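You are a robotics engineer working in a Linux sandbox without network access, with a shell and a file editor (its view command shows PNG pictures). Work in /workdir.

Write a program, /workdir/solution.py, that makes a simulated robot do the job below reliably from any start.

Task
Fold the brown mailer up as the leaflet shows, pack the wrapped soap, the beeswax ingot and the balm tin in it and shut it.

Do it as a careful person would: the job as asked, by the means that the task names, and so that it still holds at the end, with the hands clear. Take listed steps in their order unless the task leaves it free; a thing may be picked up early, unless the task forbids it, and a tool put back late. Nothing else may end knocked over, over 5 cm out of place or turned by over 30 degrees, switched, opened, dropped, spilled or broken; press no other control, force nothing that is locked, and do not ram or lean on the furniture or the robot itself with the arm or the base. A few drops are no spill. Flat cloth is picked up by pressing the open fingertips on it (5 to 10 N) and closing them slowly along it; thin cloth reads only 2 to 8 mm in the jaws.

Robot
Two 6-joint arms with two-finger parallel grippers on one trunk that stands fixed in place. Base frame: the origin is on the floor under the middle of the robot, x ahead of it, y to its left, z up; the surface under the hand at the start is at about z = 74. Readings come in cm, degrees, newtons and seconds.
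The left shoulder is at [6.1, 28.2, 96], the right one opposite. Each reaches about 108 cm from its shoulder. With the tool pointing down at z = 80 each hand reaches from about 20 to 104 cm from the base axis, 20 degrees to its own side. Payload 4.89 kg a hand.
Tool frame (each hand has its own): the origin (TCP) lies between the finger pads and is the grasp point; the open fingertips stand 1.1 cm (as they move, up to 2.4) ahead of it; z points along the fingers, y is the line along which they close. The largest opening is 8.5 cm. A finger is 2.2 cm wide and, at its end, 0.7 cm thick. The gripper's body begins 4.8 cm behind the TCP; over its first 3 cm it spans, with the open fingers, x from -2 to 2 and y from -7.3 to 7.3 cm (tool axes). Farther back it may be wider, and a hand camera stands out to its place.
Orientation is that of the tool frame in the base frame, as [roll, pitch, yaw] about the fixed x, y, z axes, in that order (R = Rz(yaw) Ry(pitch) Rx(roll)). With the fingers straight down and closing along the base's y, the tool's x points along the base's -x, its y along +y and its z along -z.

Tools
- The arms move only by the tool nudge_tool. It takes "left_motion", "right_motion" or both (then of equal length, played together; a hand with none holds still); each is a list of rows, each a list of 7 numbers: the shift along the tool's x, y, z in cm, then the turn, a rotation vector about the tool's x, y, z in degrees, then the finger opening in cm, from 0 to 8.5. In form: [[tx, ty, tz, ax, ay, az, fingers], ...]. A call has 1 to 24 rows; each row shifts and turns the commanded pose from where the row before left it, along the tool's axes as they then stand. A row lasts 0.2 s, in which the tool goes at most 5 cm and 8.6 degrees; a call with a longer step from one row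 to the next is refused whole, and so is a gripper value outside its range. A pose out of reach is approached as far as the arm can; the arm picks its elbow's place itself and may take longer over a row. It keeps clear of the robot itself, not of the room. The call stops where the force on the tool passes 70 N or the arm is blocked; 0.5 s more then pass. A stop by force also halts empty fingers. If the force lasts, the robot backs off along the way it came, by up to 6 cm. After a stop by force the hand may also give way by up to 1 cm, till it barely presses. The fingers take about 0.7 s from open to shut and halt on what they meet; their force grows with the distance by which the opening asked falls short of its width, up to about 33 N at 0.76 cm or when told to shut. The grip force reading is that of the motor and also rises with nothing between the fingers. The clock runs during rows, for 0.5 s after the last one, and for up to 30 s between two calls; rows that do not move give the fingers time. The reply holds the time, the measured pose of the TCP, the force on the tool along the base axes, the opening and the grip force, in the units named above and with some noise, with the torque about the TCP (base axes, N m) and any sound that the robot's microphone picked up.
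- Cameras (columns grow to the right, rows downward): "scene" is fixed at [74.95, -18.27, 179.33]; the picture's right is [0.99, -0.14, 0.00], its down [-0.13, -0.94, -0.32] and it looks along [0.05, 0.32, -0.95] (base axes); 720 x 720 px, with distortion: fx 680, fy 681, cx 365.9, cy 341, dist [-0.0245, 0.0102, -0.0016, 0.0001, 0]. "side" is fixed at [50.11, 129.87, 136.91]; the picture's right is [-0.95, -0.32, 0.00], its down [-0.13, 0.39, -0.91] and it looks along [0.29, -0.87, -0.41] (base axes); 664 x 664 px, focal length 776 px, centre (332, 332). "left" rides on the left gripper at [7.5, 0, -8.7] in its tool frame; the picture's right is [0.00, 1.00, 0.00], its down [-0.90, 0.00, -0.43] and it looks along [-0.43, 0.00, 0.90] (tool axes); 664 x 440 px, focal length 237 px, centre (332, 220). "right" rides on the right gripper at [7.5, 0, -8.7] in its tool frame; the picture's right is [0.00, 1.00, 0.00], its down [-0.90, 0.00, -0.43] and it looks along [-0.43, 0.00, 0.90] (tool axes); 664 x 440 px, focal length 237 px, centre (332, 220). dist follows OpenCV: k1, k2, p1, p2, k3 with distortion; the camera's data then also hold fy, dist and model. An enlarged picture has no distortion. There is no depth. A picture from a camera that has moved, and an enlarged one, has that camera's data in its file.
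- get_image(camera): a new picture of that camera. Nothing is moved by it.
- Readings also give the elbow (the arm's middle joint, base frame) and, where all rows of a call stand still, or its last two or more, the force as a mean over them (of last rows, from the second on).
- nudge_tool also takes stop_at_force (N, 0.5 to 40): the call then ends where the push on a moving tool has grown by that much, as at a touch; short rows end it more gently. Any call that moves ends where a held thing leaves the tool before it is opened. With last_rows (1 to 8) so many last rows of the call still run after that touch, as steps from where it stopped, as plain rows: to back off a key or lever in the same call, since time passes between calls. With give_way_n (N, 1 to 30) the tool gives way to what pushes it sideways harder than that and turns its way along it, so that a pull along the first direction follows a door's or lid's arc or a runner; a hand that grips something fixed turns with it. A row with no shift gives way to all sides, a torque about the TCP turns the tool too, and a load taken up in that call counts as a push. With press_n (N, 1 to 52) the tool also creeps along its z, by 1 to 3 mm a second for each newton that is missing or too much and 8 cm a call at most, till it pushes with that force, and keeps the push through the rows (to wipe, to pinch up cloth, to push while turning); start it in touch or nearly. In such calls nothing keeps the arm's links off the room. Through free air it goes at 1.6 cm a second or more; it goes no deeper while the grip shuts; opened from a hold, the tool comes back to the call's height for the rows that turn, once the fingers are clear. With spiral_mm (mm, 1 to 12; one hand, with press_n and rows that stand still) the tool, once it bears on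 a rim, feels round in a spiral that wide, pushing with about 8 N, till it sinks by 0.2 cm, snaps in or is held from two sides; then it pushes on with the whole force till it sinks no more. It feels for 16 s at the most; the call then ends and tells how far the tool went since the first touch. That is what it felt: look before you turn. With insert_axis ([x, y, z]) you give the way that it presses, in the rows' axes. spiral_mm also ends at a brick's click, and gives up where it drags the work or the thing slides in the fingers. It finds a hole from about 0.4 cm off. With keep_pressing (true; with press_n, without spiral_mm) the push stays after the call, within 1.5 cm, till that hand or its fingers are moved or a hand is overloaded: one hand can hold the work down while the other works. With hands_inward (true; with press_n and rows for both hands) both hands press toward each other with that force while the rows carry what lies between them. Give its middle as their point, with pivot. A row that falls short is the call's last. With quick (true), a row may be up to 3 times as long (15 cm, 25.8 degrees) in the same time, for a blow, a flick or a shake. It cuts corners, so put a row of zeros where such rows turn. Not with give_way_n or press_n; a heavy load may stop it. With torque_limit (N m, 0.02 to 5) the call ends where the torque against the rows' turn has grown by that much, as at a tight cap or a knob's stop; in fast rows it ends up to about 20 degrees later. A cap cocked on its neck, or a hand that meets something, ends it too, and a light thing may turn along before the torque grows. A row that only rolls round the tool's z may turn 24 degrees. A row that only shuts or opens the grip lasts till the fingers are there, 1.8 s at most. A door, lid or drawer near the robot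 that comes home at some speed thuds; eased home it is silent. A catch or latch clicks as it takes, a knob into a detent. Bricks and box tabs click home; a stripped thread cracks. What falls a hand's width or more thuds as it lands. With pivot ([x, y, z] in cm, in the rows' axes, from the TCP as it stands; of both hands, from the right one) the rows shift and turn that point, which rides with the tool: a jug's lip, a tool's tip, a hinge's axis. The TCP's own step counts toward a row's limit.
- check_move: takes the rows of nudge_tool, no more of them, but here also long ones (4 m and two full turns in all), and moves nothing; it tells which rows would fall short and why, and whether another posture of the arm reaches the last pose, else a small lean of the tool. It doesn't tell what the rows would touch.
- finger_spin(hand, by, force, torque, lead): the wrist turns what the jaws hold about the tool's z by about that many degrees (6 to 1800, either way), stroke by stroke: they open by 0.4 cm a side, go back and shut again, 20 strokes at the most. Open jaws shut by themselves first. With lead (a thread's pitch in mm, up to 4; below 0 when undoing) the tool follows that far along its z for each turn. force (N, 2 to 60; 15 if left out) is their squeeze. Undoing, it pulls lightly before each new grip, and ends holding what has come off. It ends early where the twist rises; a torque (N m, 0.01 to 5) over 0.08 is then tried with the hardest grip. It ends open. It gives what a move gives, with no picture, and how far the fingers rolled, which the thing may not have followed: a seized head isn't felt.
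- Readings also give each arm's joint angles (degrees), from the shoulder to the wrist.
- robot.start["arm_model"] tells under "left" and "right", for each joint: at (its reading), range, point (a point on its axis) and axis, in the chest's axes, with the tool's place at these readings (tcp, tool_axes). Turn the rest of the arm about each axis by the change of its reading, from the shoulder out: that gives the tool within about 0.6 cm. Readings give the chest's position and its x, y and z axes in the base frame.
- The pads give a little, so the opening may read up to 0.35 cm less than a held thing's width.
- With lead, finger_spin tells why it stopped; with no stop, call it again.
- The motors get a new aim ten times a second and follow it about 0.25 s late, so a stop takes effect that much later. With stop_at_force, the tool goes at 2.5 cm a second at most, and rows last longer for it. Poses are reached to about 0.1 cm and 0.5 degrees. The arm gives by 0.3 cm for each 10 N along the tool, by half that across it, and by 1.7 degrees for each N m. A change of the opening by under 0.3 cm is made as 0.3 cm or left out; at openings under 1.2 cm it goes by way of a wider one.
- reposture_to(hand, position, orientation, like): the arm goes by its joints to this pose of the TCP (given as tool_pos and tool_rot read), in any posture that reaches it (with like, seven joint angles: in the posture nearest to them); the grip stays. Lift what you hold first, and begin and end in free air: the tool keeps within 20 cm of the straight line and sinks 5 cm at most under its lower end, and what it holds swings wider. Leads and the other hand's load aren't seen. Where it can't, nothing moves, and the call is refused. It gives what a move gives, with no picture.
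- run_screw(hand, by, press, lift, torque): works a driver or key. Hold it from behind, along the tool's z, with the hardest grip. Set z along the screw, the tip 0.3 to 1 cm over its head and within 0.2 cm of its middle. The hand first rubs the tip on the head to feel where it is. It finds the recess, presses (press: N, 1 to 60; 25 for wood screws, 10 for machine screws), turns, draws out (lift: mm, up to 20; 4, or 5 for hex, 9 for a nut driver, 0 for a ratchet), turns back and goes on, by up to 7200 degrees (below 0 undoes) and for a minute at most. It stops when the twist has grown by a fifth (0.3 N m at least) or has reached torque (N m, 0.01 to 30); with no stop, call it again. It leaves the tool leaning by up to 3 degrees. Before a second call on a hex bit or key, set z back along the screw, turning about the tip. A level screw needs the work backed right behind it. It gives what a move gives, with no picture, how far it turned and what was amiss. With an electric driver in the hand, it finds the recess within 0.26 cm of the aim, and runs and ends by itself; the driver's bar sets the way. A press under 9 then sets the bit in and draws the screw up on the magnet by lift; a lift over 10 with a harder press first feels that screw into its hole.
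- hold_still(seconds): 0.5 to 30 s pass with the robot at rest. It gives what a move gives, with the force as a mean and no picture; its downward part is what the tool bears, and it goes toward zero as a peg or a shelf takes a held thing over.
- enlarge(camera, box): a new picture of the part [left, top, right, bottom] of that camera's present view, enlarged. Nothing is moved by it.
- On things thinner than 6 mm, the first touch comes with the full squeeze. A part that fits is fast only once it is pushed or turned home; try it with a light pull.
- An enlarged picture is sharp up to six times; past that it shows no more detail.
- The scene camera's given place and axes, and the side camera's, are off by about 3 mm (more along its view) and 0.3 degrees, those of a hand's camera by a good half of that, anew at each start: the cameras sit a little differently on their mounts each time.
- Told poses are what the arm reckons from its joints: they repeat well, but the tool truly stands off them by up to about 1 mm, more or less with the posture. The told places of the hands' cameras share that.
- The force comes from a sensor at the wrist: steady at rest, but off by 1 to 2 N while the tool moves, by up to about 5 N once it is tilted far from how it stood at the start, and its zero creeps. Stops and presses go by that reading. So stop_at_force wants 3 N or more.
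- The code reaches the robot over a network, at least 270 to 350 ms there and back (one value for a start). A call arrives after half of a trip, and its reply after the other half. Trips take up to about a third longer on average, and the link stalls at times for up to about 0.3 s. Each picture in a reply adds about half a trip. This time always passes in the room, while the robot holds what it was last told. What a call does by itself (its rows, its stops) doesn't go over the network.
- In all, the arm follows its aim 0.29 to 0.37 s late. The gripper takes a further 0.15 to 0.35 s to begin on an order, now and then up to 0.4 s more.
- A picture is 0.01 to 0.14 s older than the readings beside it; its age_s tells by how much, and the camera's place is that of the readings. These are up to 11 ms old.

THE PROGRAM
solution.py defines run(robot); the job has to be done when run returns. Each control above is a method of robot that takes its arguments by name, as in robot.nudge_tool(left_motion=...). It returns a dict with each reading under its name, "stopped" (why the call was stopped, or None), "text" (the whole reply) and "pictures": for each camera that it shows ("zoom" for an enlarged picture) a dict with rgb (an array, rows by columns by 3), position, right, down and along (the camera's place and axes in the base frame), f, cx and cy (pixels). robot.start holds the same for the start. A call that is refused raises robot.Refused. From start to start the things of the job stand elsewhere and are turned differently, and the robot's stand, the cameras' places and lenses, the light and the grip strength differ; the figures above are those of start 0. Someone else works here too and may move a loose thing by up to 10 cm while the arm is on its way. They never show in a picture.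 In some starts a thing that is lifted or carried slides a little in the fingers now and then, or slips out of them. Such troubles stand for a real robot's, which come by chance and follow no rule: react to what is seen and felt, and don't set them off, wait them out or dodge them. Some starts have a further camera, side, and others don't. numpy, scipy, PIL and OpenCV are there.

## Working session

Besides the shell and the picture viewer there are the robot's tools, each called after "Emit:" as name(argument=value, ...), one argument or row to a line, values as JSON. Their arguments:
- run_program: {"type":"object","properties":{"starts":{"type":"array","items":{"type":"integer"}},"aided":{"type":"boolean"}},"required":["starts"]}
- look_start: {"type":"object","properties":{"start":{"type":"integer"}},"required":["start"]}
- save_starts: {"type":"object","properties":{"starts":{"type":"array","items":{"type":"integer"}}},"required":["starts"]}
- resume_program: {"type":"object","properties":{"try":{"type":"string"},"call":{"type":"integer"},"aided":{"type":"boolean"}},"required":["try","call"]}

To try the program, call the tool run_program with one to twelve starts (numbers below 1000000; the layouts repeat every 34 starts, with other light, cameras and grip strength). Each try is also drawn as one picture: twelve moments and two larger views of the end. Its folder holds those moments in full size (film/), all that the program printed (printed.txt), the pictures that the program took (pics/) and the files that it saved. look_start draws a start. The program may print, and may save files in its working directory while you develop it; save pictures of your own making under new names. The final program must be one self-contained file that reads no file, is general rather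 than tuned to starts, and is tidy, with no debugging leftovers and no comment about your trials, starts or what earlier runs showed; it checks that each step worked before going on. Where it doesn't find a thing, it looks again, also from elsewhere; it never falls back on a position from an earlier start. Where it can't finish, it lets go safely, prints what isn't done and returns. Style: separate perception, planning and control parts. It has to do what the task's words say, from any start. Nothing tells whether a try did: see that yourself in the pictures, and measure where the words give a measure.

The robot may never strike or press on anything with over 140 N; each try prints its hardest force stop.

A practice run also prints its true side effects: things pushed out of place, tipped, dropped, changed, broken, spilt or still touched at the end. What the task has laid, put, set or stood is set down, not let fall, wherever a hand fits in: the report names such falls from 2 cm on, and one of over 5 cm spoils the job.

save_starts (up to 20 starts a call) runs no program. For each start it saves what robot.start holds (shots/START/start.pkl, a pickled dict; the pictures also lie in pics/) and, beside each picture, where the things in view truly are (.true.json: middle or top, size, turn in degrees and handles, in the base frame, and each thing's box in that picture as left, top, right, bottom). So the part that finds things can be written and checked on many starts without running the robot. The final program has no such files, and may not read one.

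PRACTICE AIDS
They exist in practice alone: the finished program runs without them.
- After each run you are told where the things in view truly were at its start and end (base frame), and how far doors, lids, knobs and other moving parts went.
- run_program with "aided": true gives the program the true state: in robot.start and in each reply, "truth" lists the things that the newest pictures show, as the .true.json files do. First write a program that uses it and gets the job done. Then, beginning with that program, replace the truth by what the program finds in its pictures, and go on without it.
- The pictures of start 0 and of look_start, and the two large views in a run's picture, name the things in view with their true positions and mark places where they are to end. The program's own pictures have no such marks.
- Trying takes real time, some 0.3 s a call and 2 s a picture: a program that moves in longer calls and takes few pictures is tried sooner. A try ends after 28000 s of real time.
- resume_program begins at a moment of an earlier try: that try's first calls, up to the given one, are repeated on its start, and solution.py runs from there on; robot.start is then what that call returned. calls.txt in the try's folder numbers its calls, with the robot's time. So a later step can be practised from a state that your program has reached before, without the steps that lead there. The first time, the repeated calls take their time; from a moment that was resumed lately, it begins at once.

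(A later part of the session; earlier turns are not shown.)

View /workdir/pics/m0.png

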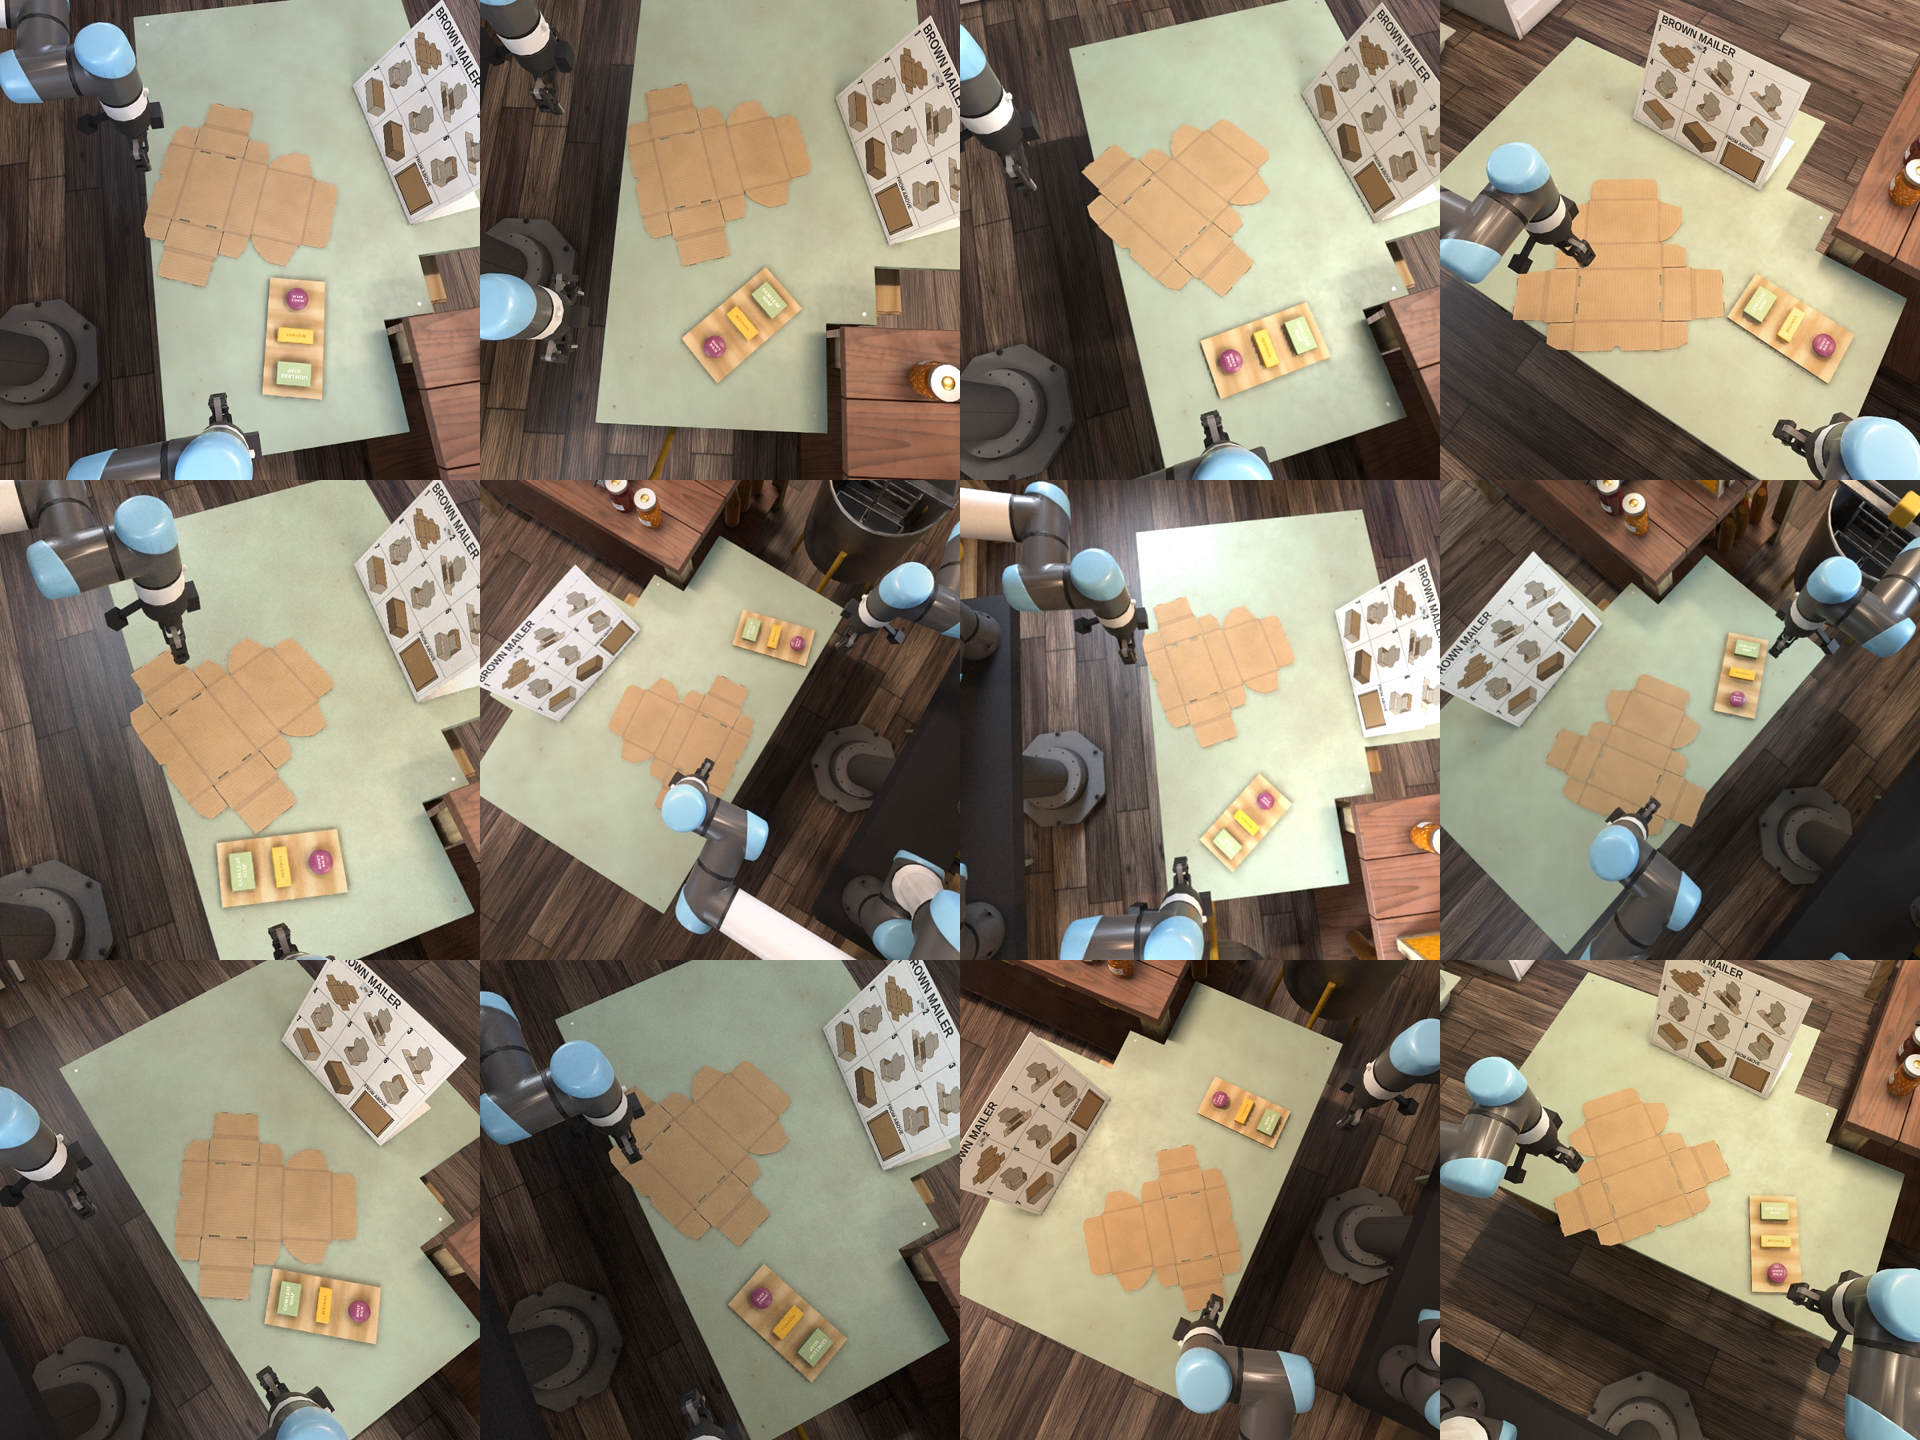

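```bash
cd /workdir; cat > solution.py <<'EOF'
import numpy as np, pickle, time
from PIL import Image
def run(robot):
    print(robot.start.get('truth'))
    boxes=[[290,10,560,280],[300,10,440,150],[380,50,520,190],[420,100,560,240],[290,80,430,220],[340,130,480,270],[390,170,530,310],
           [100,260,440,600],[100,380,240,520],[200,400,340,540],[300,380,440,520],[200,260,380,440]]
    for i,b in enumerate(boxes):
        t=time.time()
        r=robot.enlarge(camera='scene',box=b)
        z=r['pictures']['zoom']
        print(i,time.time()-t,z['rgb'].shape,{k:v for k,v in z.items() if k!='rgb'}, r['text'])
EOF
```

```text
(no output)
```

Emit:
run_program(
  starts=[3],
  aided=true,
)

```text
start 3: the program ran to its end; ended at 7 s after 12 calls; force stops 0; side effects: none; picture: runs/003_start3/film.png
truly, at the start (base frame, cm): brown mailer middle [74.1, 25.7, 74.1], turned -57.0 degrees; wrapped soap middle [88.7, -3.8, 75.8], turned -3.0 degrees; brown mailer inside top [74.4, 25.9, 74.3], turned -57.0 degrees; beeswax ingot middle [88.3, -12.0, 75.7], turned -3.0 degrees; balm tin middle [87.8, -20.2, 75.7], turned -3.0 degrees; brown mailer left outer wall middle [66.7, 37.3, 74.1], turned to 0.0 degrees (shut 90.0, open 0.0); brown mailer left back ear middle [75.3, 41.7, 74.1], turned to 0.0 degrees (shut 90.0, open 0.0); brown mailer left wall top middle [64.7, 40.4, 74.1], turned to 0.0 degrees (shut 90.0, open 0.0); brown mailer back wall middle [82.4, 31.0, 74.1], turned to -0.0 degrees (shut 90.0, open 0.0); brown mailer left front ear middle [59.0, 31.3, 74.1], turned to -0.0 degrees (shut 90.0, open 0.0); brown mailer front wall middle [65.8, 20.4, 74.1], turned to 0.0 degrees (shut 90.0, open 0.0); brown mailer left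 inner wall middle [62.7, 43.5, 74.1], turned to 0.0 degrees (shut 90.0, open 0.0); brown mailer left lid wing middle [84.2, 46.1, 74.1], turned to 0.0 degrees (shut 90.0, open 0.0); brown mailer lid middle [90.5, 36.1, 74.1], turned to -0.0 degrees (shut 90.0, open 0.0); brown mailer right outer wall middle [81.5, 14.1, 74.1], turned to 0.0 degrees (shut 90.0, open 0.0); brown mailer right back ear middle [89.2, 20.0, 74.1], turned to 0.0 degrees (shut 90.0, open 0.0)
truly, at the end (base frame, cm): brown mailer middle [74.1, 25.7, 74.1], turned -57.0 degrees; wrapped soap middle [88.7, -3.8, 75.8], turned -3.0 degrees; brown mailer inside top [74.4, 25.9, 74.3], turned -57.0 degrees; beeswax ingot middle [88.3, -12.0, 75.7], turned -3.0 degrees; balm tin middle [87.8, -20.2, 75.7], turned -3.0 degrees; brown mailer left outer wall middle [66.7, 37.3, 74.1], turned to 0.0 degrees (shut 90.0, open 0.0); brown mailer left back ear middle [75.3, 41.7, 74.1], turned to 0.0 degrees (shut 90.0, open 0.0); brown mailer left wall top middle [64.7, 40.4, 74.1], turned to 0.0 degrees (shut 90.0, open 0.0); brown mailer back wall middle [82.4, 31.0, 74.1], turned to -0.0 degrees (shut 90.0, open 0.0); brown mailer left front ear middle [59.0, 31.3, 74.1], turned to -0.0 degrees (shut 90.0, open 0.0); brown mailer front wall middle [65.8, 20.4, 74.1], turned to 0.0 degrees (shut 90.0, open 0.0); brown mailer left inner wall middle [62.7, 43.5, 74.1], turned to 0.0 degrees (shut 90.0, open 0.0); brown mailer left lid wing middle [84.2, 46.1, 74.1], turned to 0.0 degrees (shut 90.0, open 0.0); brown mailer lid middle [90.5, 36.1, 74.1], turned to -0.0 degrees (shut 90.0, open 0.0); brown mailer right outer wall middle [81.5, 14.1, 74.1], turned to 0.0 degrees (shut 90.0, open 0.0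); brown mailer right back ear middle [89.2, 20.0, 74.1], turned to 0.0 degrees (shut 90.0, open 0.0)
truly, parts that move: brown mailer left outer wall turns from 90 (shut) to 0 (open) degrees: 0 at the start, 0 to 0 on the way, 0 at the end; brown mailer left back ear turns from 90 (shut) to 0 (open) degrees: 0 at the start, 0 to 0 on the way, 0 at the end; brown mailer left wall top turns from 90 (shut) to 0 (open) degrees: 0 at the start, 0 to 0 on the way, 0 at the end; brown mailer back wall turns from 90 (shut) to 0 (open) degrees: -0 at the start, -0 to -0 on the way, -0 at the end; brown mailer left front ear turns from 90 (shut) to 0 (open) degrees: -0 at the start, -0 to -0 on the way, -0 at the end; brown mailer front wall turns from 90 (shut) to 0 (open) degrees: 0 at the start, 0 to 0 on the way, 0 at the end; brown mailer left inner wall turns from 90 (shut) to 0 (open) degrees: 0 at the start, 0 to 0 on the way, 0 at the end; brown mailer left lid wing turns from 90 (shut) to 0 (open) degrees: 0 at the start, 0 to 0 on the way, 0 at the end
 3) {'position': array([ 53.39,  -5.38, 178.24]), 'right': array([ 0.5228, -0.8525,  0.    ]), 'down': array([-0.7674, -0.4706, -0.4355]), 'along': array([ 0.3713,  0.2277, -0.9002]), 'f': 3558.9, 'cx': 390.4, 'cy': 1339.6, 'age_s': 0.091} 5.13 times; it has an f, cx and cy of its own
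5 2.080193281173706 (720, 720, 3) {'position': array([ 53.39,  -5.38, 178.24]), 'right': array([ 0.5228, -0.8525,  0.    ]), 'down': array([-0.7674, -0.4706, -0.4355]), 'along': array([ 0.3713,  0.2277, -0.9002]), 'f': 3558.9, 'cx': 133.2, 'cy': 1083.0, 'age_s': 0.091} 5.13 times; it has an f, cx and cy of its own
6 2.199069023132324 (720, 720, 3) {'position': array([ 53.39,  -5.38, 178.24]), 'right': array([ 0.5228, -0.8525,  0.    ]), 'down': array([-0.7674, -0.4706, -0.4355]), 'along': array([ 0.3713,  0.2277, -0.9002]), 'f': 3558.9, 'cx': -123.6, 'cy': 877.7, 'age_s': 0.101} 5.13 times; it has an f, cx and cy of its own
7 2.5218443870544434 (720, 720, 3) {'position': array([ 53.39,  -5.38, 178.24]), 'right': array([ 0.5228, -0.8525,  0.    ]), 'down': array([-0.7674, -0.4706, -0.4355]), 'along': array([ 0.3713,  0.2277, -0.9002]), 'f': 1458.3, 'cx': 563.3, 'cy': 170.7, 'age_s': 0.098} 2.10 times; it has an f, cx and cy of its own
8 2.462775230407715 (720, 720, 3) {'position': array([ 53.39,  -5.38, 178.24]), 'right': array([ 0.5228, -0.8525,  0.    ]), 'down': array([-0.7674, -0.4706, -0.4355]), 'along': array([ 0.3713,  0.2277, -0.9002]), 'f': 3532.7, 'cx': 1362.1, 'cy': -197.9, 'age_s': 0.069} 5.09 times; it has an f, cx and cy of its own
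9 2.645528793334961 (720, 720, 3) {'position': array([ 53.39,  -5.38, 178.24]), 'right': array([ 0.5228, -0.8525,  0.    ]), 'down': array([-0.7674, -0.4706, -0.4355]), 'along': array([ 0.3713,  0.2277, -0.9002]), 'f': 3547.9, 'cx': 852.3, 'cy': -301.6, 'age_s': 0.116} 5.12 times; it has an f, cx and cy of its own
10 2.107724666595459 (720, 720, 3) {'position': array([ 53.39,  -5.38, 178.24]), 'right': array([ 0.5228, -0.8525,  0.    ]), 'down': array([-0.7674, -0.4706, -0.4355]), 'along': array([ 0.3713,  0.2277, -0.9002]), 'f': 3556.6, 'cx': 338.8, 'cy': -199.7, 'age_s': 0.086} 5.13 times; it has an f, cx and cy of its own
11 2.339608669281006 (720, 720, 3) {'position': array([ 53.39,  -5.38, 178.24]), 'right': array([ 0.5228, -0.8525,  0.    ]), 'down': array([-0.7674, -0.4706, -0.4355]), 'along': array([ 0.3713,  0.2277, -0.9002]), 'f': 2767.4, 'cx': 663.4, 'cy': 323.6, 'age_s': 0.106} 3.99 times; it has an f, cx and cy of its own
```

```bash
cd /workdir; ls -R runs/003_start3; cat runs/003_start3/calls.txt; head -c 3500 runs/003_start3/printed.txt
```

```text
runs/003_start3:
calls.txt
film
film.png
pics
printed.txt
solution.py

runs/003_start3/film:
00_0s.png
01_0s.png
02_0s.png
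03_5s.png
04_5s.png
05_5s.png
06_5s.png
07_5s.png
08_5s.png
09_7s.png
10_7s.png
11_7s.png

runs/003_start3/pics:
000_left.json
000_left.png
000_right.json
000_right.png
000_scene.json
000_scene.png
000_side.json
000_side.png
001_zoom.json
001_zoom.png
002_zoom.json
002_zoom.png
003_zoom.json
003_zoom.png
004_zoom.json
004_zoom.png
005_zoom.json
005_zoom.png
006_zoom.json
006_zoom.png
007_zoom.json
007_zoom.png
008_zoom.json
008_zoom.png
009_zoom.json
009_zoom.png
011_zoom.json
011_zoom.png
012_zoom.json
012_zoom.png
013_zoom.json
013_zoom.png
1 0.2 s enlarge
2 0.8 s enlarge
3 1.4 s enlarge
4 2.0 s enlarge
5 2.5 s enlarge
6 3.1 s enlarge
7 3.8 s enlarge
8 4.5 s enlarge
9 5.1 s enlarge
10 5.6 s enlarge
11 6.2 s enlarge
12 6.8 s enlarge
[{'name': 'brown mailer', 'centre': [74.1, 25.7, 74.1], 'size': [20.6, 12.8, 0.3], 'yaw': -57.0, 'tilt': 0, 'foot_top_z': [74.0, 74.3]}, {'name': 'wrapped soap', 'centre': [88.7, -3.8, 75.8], 'size': [7.4, 4.8, 1.9], 'yaw': -3.0, 'tilt': 0, 'foot_top_z': [74.9, 76.8]}, {'name': 'brown mailer inside', 'top': [74.4, 25.9, 74.3], 'size': [16.2, 10.1], 'yaw': -57.0}, {'name': 'beeswax ingot', 'centre': [88.3, -12.0, 75.7], 'size': [8.0, 3.2, 1.6], 'yaw': -3.0, 'tilt': 0, 'foot_top_z': [74.9, 76.5]}, {'name': 'balm tin', 'centre': [87.8, -20.2, 75.7], 'size': [5.0, 5.0, 1.7], 'yaw': -3.0, 'tilt': 0, 'foot_top_z': [74.9, 76.6]}, {'name': 'brown mailer left outer wall', 'centre': [66.7, 37.3, 74.1], 'moves': 'turns', 'axis': [0.84, 0.54, 0.0], 'pivot': [68.5, 34.4, 74.1], 'now': 0.0, 'shut_open': [90.0, 0.0]}, {'name': 'brown mailer left back ear', 'centre': [75.3, 41.7, 74.1], 'handles': [[73.7, 43.5, 74.1]], 'moves': 'turns', 'axis': [0.84, 0.54, 0.0], 'pivot': [77.0, 39.4, 74.1], 'now': 0.0, 'shut_open': [90.0, 0.0]}, {'name': 'brown mailer left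 wall top', 'centre': [64.7, 40.4, 74.1], 'moves': 'turns', 'axis': [0.84, 0.54, 0.0], 'pivot': [64.9, 40.1, 74.1], 'now': 0.0, 'shut_open': [90.0, 0.0]}, {'name': 'brown mailer back wall', 'centre': [82.4, 31.0, 74.1], 'moves': 'turns', 'axis': [0.54, -0.84, 0.0], 'pivot': [79.5, 29.1, 74.1], 'now': -0.0, 'shut_open': [90.0, 0.0]}, {'name': 'brown mailer left front ear', 'centre': [59.0, 31.3, 74.1], 'handles': [[58.1, 33.5, 74.1]], 'moves': 'turns', 'axis': [0.84, 0.54, 0.0], 'pivot': [60.4, 28.8, 74.1], 'now': -0.0, 'shut_open': [90.0, 0.0]}, {'name': 'brown mailer front wall', 'centre': [65.8, 20.4, 74.1], 'moves': 'turns', 'axis': [-0.54, 0.84, 0.0], 'pivot': [68.7, 22.2, 74.1], 'now': 0.0, 'shut_open': [90.0, 0.0]}, {'name': 'brown mailer left inner wall', 'centre': [62.7, 43.5, 74.1], 'handles': [[61.3, 45.7, 74.1]], 'moves': 'turns', 'axis': [0.84, 0.54, 0.0], 'pivot': [64.5, 40.7, 74.1], 'now': 0.0, 'shut_open': [90.0, 0.0]}, {'name': 'brown mailer left lid wing', 'centre': [84.2, 46.1, 74.1], 'handles': [[84.0, 48.9, 74.1]], 'moves': 'turns', 'axis': [0.84, 0.54, 0.0], 'pivot': [85.4, 43.8, 74.1], 'now': 0.0, 'shut_open': [90.0, 0.0]}, {'name': 'brown mailer lid', 'centre': [90.5, 36.1, 74.1], 'moves': 'turns', 'axis': [0.54, -0.84, 0.0], 'pivot': [85.2, 32.8, 74.1], 'now': -0.0, 'shut_open': [90.0, 0.0]}, {'name': 'brown mailer right outer wall', 'centre': [81.5, 14.1, 74.1], 'moves': 'turns', 'axis': [-0.84, -0.54, 0.0], 'pivot': [79.6, 17.0, 74.1], 'now': 0.0, 'shut_open': [90.0, 0.0]}, {'name': 'brown mailer right back ear', 'centre': [89.2, 20.0, 74.1], 'handles': [[90.1, 17.9, 74.1]], 'moves': 'turns', 'axis': [-0.84, -0.54, 0.0], 'pivot': [87.8, 22.6, 74.1], 'now': 0.0, 'shut_open': [90.0, 0.0]}]
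0 2.226210832595825 (720, 720, 3) {'position': array([ 53.39,  -5.38, 178.24]), 'right': array([ 0.5228, -0.8525,  0.    ]), 'down': array([-0.7674, -0.4706, -0.4355]), 'along': array([ 0.3713,  0.2277, -0.9002]), 'f': 1841.1, 'cx': 202.2, 'cy': 881.3, 'age_s': 0.057} 2.65 times; it has an f, cx and cy of its own
1 2.1870250701904297 (720, 720, 3) {'position': array([ 53.39,  -5.38, 178.24]), 'right': array([ 0.5228, -0.8525,  0.    ]), 'down': array([-0.7674, -0.4706, -0.4355]), 'along': array([ 0.3713,  0.2277, -0.9002]), 'f': 3547.9, 'cx': 338.9, 'cy': 1695.9, 'age_s': 0.094} 5.12 times; it has an f, cx and cy of its own
2 2.2959699630737305 (720, 720, 3) {'position': array([ 53.39,  -5.3
```

View /workdir/runs/003_start3/pics/001_zoom.png

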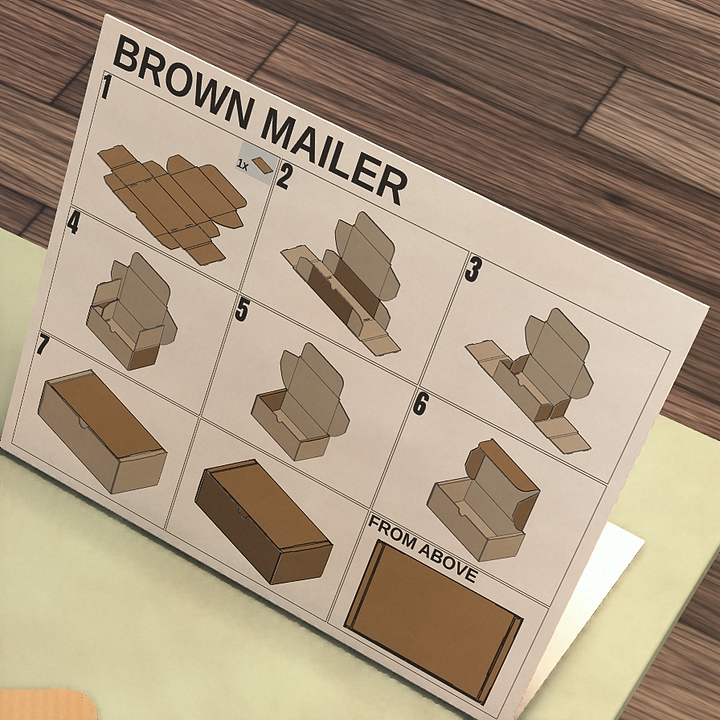

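```bash
cd /workdir; python3 -c "
from PIL import Image
W=Image.new('RGB',(3*640,2*640))
for i in range(6):
    W.paste(Image.open(f'runs/003_start3/pics/00{i+2}_zoom.png').resize((640,640)),((i%3)*640,(i//3)*640))
W.save('pics/leaf.png')
"
```

```text
(no output)
```

View /workdir/pics/leaf.png

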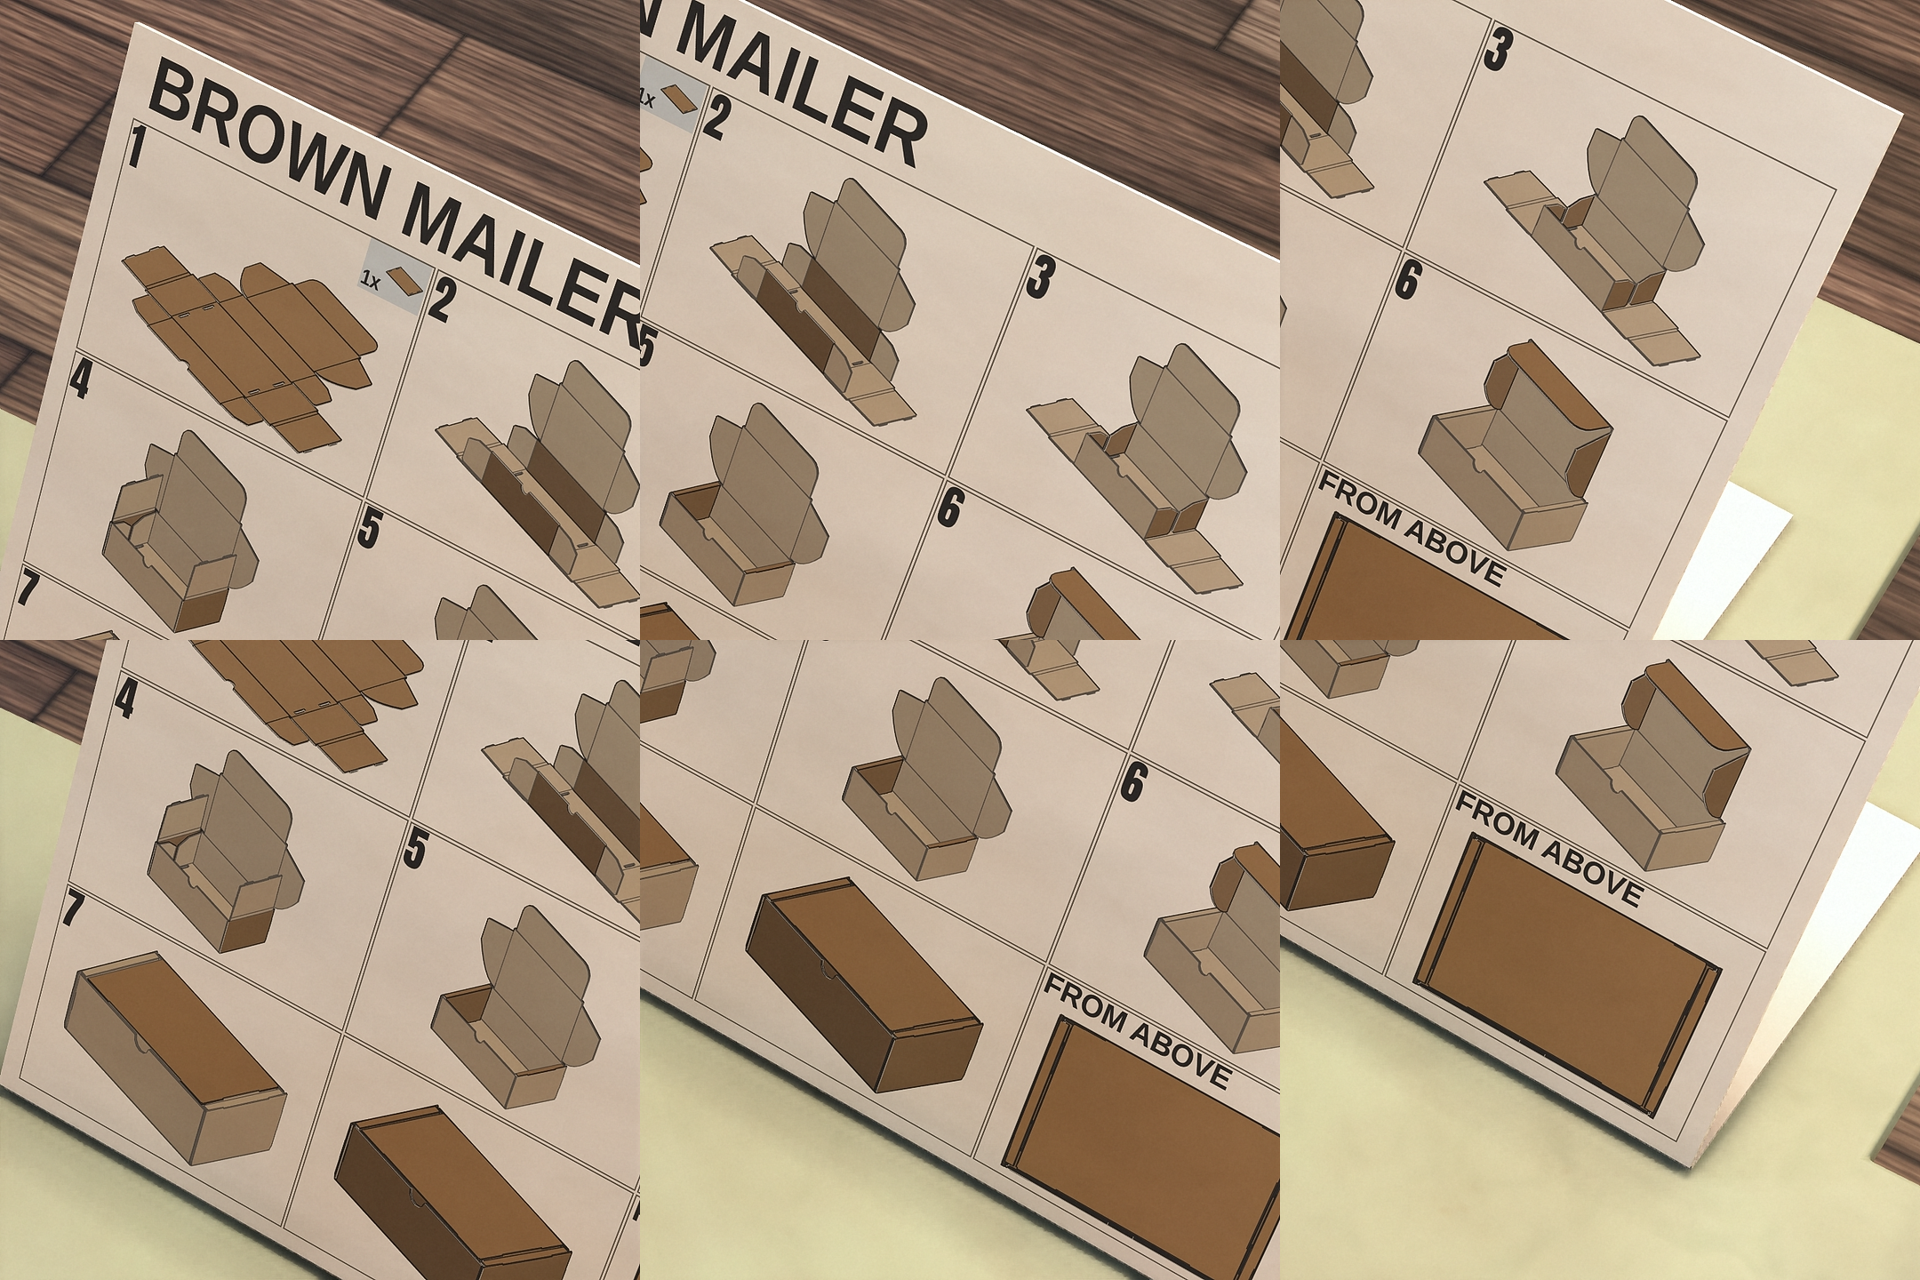

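View /workdir/runs/003_start3/pics/008_zoom.png

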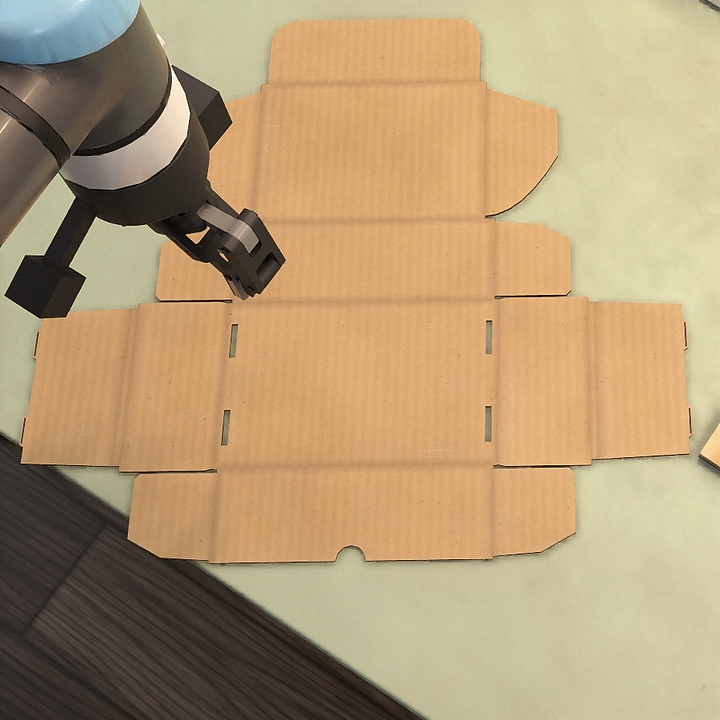

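```bash
cd /workdir; cat > geo.py <<'EOF'
import json,glob,numpy as np,collections
acc=collections.defaultdict(list)
for s in range(34):
    seen={}
    for f in glob.glob(f'shots/{s}/pics/*.true.json'):
        for x in json.load(open(f))['things']: seen[x['name']]=x
    m=seen['brown mailer']; c=np.array(m['centre'][:2]); a=np.radians(m['yaw'])
    R=np.array([[np.cos(a),np.sin(a)],[-np.sin(a),np.cos(a)]])
    for n,x in seen.items():
        if not n.startswith('brown mailer '): continue
        for k in ['centre','pivot','top']:
            if k in x: acc[n[13:],k].append(R@(np.array(x[k][:2])-c))
        if 'handles' in x: acc[n[13:],'handle'].append(R@(np.array(x['handles'][0][:2])-c))
        if 'axis' in x: acc[n[13:],'axis'].append(R@(np.array(x['axis'][:2])))
        if 'shut_open' in x: acc[n[13:],'so'].append(x['shut_open'])
for k in sorted(acc): print(k,len(acc[k]),np.round(np.mean(acc[k],0),2),np.round(np.std(acc[k],0),2))
EOF
python3 geo.py
```

```text
('back wall', 'axis') 28 [ 1. -0.] [0.   0.01]
('back wall', 'centre') 28 [0.02 9.82] [0.06 0.04]
('back wall', 'pivot') 28 [0.01 6.4 ] [0.05 0.04]
('back wall', 'so') 28 [90.  0.] [0. 0.]
('front wall', 'axis') 34 [-1.  0.] [0.   0.01]
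('front wall', 'centre') 34 [-0.02 -9.77] [0.07 0.04]
('front wall', 'pivot') 34 [-0.   -6.41] [0.06 0.04]
('front wall', 'so') 34 [90.  0.] [0. 0.]
('inside', 'top') 34 [-0.   0.4] [0.05 0.04]
('left back ear', 'axis') 25 [0. 1.] [0.01 0.  ]
('left back ear', 'centre') 25 [-12.86   9.68] [0.06 0.07]
('left back ear', 'handle') 25 [-15.19   9.29] [0.06 0.08]
('left back ear', 'pivot') 25 [-9.98  9.88] [0.06 0.05]
('left back ear', 'so') 25 [90.  0.] [0. 0.]
('left front ear', 'axis') 34 [0. 1.] [0.01 0.  ]
('left front ear', 'centre') 34 [-12.89  -9.65] [0.06 0.07]
('left front ear', 'handle') 34 [-15.2   -9.26] [0.07 0.08]
('left front ear', 'pivot') 34 [-10.    -9.87] [0.06 0.06]
('left front ear', 'so') 34 [90.  0.] [0. 0.]
('left inner wall', 'axis') 26 [0. 1.] [0.01 0.  ]
('left inner wall', 'centre') 26 [-2.116e+01  2.000e-02] [0.04 0.11]
('left inner wall', 'handle') 26 [-23.75   0.03] [0.03 0.12]
('left inner wall', 'pivot') 26 [-17.81   0.02] [0.04 0.09]
('left inner wall', 'so') 26 [90.  0.] [0. 0.]
('left lid wing', 'axis') 10 [0. 1.] [0. 0.]
('left lid wing', 'centre') 10 [-11.72  19.55] [0.11 0.09]
('left lid wing', 'handle') 10 [-14.26  20.86] [0.13 0.07]
('left lid wing', 'pivot') 10 [-9.18 19.32] [0.12 0.06]
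('left lid wing', 'so') 10 [90.  0.] [0. 0.]
('left outer wall', 'axis') 33 [0. 1.] [0.01 0.  ]
('left outer wall', 'centre') 33 [-1.375e+01  1.000e-02] [0.04 0.08]
('left outer wall', 'pivot') 33 [-1.033e+01  1.000e-02] [0.04 0.07]
('left outer wall', 'so') 33 [90.  0.] [0. 0.]
('left wall top', 'axis') 31 [0. 1.] [0.01 0.  ]
('left wall top', 'centre') 31 [-17.48   0.02] [0.05 0.09]
('left wall top', 'pivot') 31 [-1.713e+01  1.000e-02] [0.05 0.1 ]
('left wall top', 'so') 31 [90.  0.] [0. 0.]
('lid', 'axis') 8 [ 1. -0.] [0. 0.]
('lid', 'centre') 8 [ 0.03 19.45] [0.12 0.05]
('lid', 'pivot') 8 [ 0.02 13.2 ] [0.07 0.04]
('lid', 'so') 8 [90.  0.] [0. 0.]
('right back ear', 'axis') 10 [-0. -1.] [0.01 0.  ]
('right back ear', 'centre') 10 [12.89  9.65] [0.06 0.07]
('right back ear', 'handle') 10 [15.2   9.25] [0.06 0.07]
('right back ear', 'pivot') 10 [10.01  9.86] [0.06 0.06]
('right back ear', 'so') 10 [90.  0.] [0. 0.]
('right front ear', 'axis') 28 [-0. -1.] [0.01 0.  ]
('right front ear', 'centre') 28 [12.86 -9.68] [0.07 0.07]
('right front ear', 'handle') 28 [15.17 -9.29] [0.06 0.08]
('right front ear', 'pivot') 28 [ 9.98 -9.88] [0.05 0.06]
('right front ear', 'so') 28 [90.  0.] [0. 0.]
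('right inner wall', 'axis') 14 [-0. -1.] [0.01 0.  ]
('right inner wall', 'centre') 14 [2.118e+01 1.000e-02] [0.04 0.09]
('right inner wall', 'handle') 14 [ 2.373e+01 -1.000e-02] [0.05 0.1 ]
('right inner wall', 'pivot') 14 [1.781e+01 1.000e-02] [0.04 0.08]
('right inner wall', 'so') 14 [90.  0.] [0. 0.]
('right lid wing', 'axis') 3 [-0. -1.] [0. 0.]
('right lid wing', 'centre') 3 [11.8  19.51] [0.07 0.06]
('right lid wing', 'handle') 3 [14.33 20.83] [0.09 0.06]
('right lid wing', 'pivot') 3 [ 9.22 19.27] [0.04 0.05]
('right lid wing', 'so') 3 [90.  0.] [0. 0.]
('right outer wall', 'axis') 27 [-0. -1.] [0.01 0.  ]
('right outer wall', 'centre') 27 [ 1.374e+01 -1.000e-02] [0.04 0.08]
('right outer wall', 'pivot') 27 [ 1.032e+01 -1.000e-02] [0.05 0.06]
('right outer wall', 'so') 27 [90.  0.] [0. 0.]
('right wall top', 'axis') 20 [-0. -1.] [0.01 0.  ]
('right wall top', 'centre') 20 [17.48 -0.  ] [0.04 0.08]
('right wall top', 'pivot') 20 [ 1.713e+01 -1.000e-02] [0.03 0.08]
('right wall top', 'so') 20 [90.  0.] [0. 0.]
('tuck flap', 'axis') 1 [1.01 0.  ] [0. 0.]
('tuck flap', 'centre') 1 [-0.05 28.75] [0. 0.]
('tuck flap', 'handle') 1 [-1.000e-02  3.094e+01] [0. 0.]
('tuck flap', 'pivot') 1 [-0.07 25.64] [0. 0.]
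('tuck flap', 'so') 1 [90.  0.] [0. 0.]
```

View /workdir/runs/003_start3/pics/012_zoom.png

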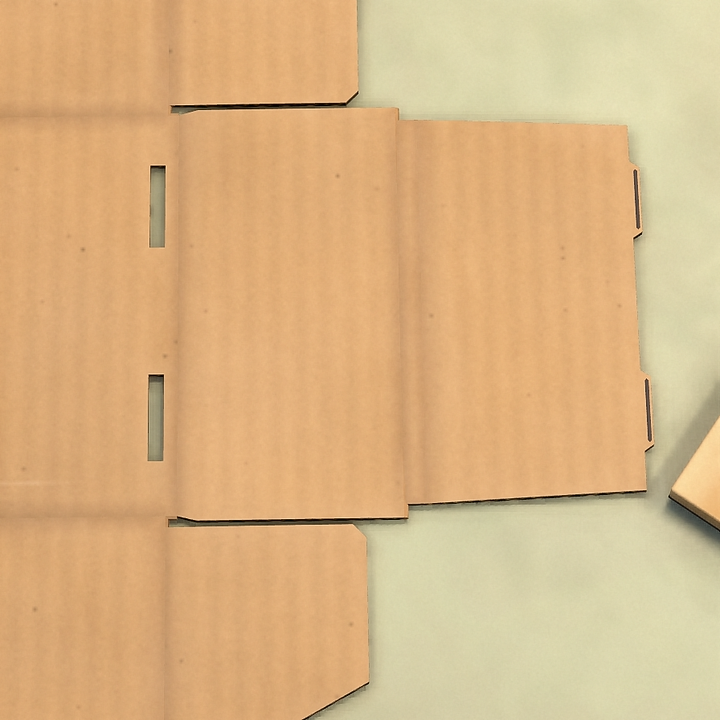

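View /workdir/runs/003_start3/film.png

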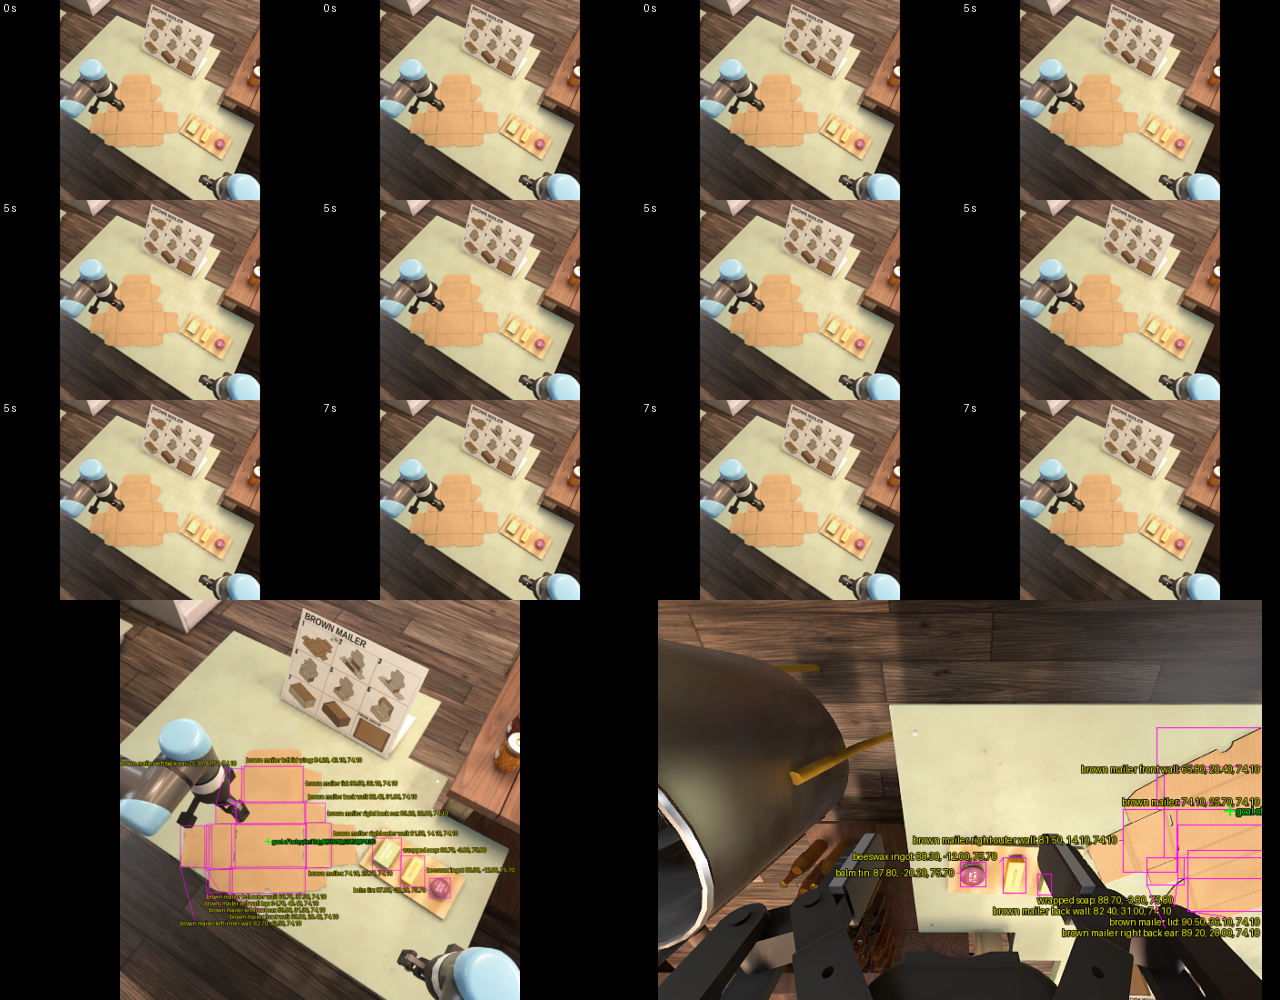

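```bash
cd /workdir; python3 -c "
import numpy,scipy,cv2,PIL; print(numpy.__version__,scipy.__version__,cv2.__version__,PIL.__version__)
import importlib
for m in ['matplotlib','numba','mujoco','torch','sklearn','skimage']:
    print(m, importlib.util.find_spec(m) is not None)
"; which gcc g++ cc clang
cat > ortho.py <<'EOF'
import json,numpy as np,cv2,sys
def load(p):
    c=json.load(open(p[:-4]+'.json')); c['rgb']=cv2.imread(p)[:,:,::-1]; return c
def proj(c,P):
    d=P-np.array(c['position']); z=d@np.array(c['along']); x=d@np.array(c['right'])/z; y=d@np.array(c['down'])/z
    if 'dist' in c:
        k1,k2,p1,p2,k3=c['dist']; r=x*x+y*y; s=1+r*(k1+r*(k2+r*k3))
        x,y=x*s+2*p1*x*y+p2*(r+2*x*x), y*s+p1*(r+2*y*y)+2*p2*x*y
    return np.stack([c['f']*x+c['cx'],c.get('fy',c['f'])*y+c['cy']],-1)
def ortho(c,o,yaw,ur,vr,s,z=74.3):
    u,v=np.meshgrid(np.arange(ur[0],ur[1],1/s),np.arange(vr[1],vr[0],-1/s))
    a=np.radians(yaw)
    P=np.stack([o[0]+u*np.cos(a)-v*np.sin(a),o[1]+u*np.sin(a)+v*np.cos(a),u*0+z],-1)
    q=proj(c,P).astype(np.float32)-0.5
    return cv2.remap(np.ascontiguousarray(c['rgb']),q[...,0],q[...,1],cv2.INTER_CUBIC)
if __name__=='__main__':
    c=load('runs/003_start3/pics/008_zoom.png')
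    s=36
    im=ortho(c,[74.1,25.7],-57,(-2,26),(-15,33),s).copy()
    for k in range(-2,27):
        x=int((k+2)*s); cv2.line(im,(x,0),(x,im.shape[0]),(0,0,255) if k%5==0 else (150,150,200),1); cv2.putText(im,str(k),(x+2,12),0,0.4,(0,0,0))
    for k in range(-15,34):
        y=int((33-k)*s); cv2.line(im,(0,y),(im.shape[1],y),(0,0,255) if k%5==0 else (150,150,200),1); cv2.putText(im,str(k),(2,y-2),0,0.4,(0,0,0))
    cv2.imwrite('pics/ortho.png',im[:,:,::-1])
EOF
python3 ortho.py
```

```text
2.3.5 1.16.1 4.12.0 12.3.0
matplotlib False
numba False
mujoco True
torch False
sklearn False
skimage Falsewhich: no gcc in (/usr/local/sbin:/usr/local/bin:/usr/sbin:/usr/bin:/sbin:/bin)
which: no g++ in (/usr/local/sbin:/usr/local/bin:/usr/sbin:/usr/bin:/sbin:/bin)
which: no cc in (/usr/local/sbin:/usr/local/bin:/usr/sbin:/usr/bin:/sbin:/bin)
which: no clang in (/usr/local/sbin:/usr/local/bin:/usr/sbin:/usr/bin:/sbin:/bin)
```

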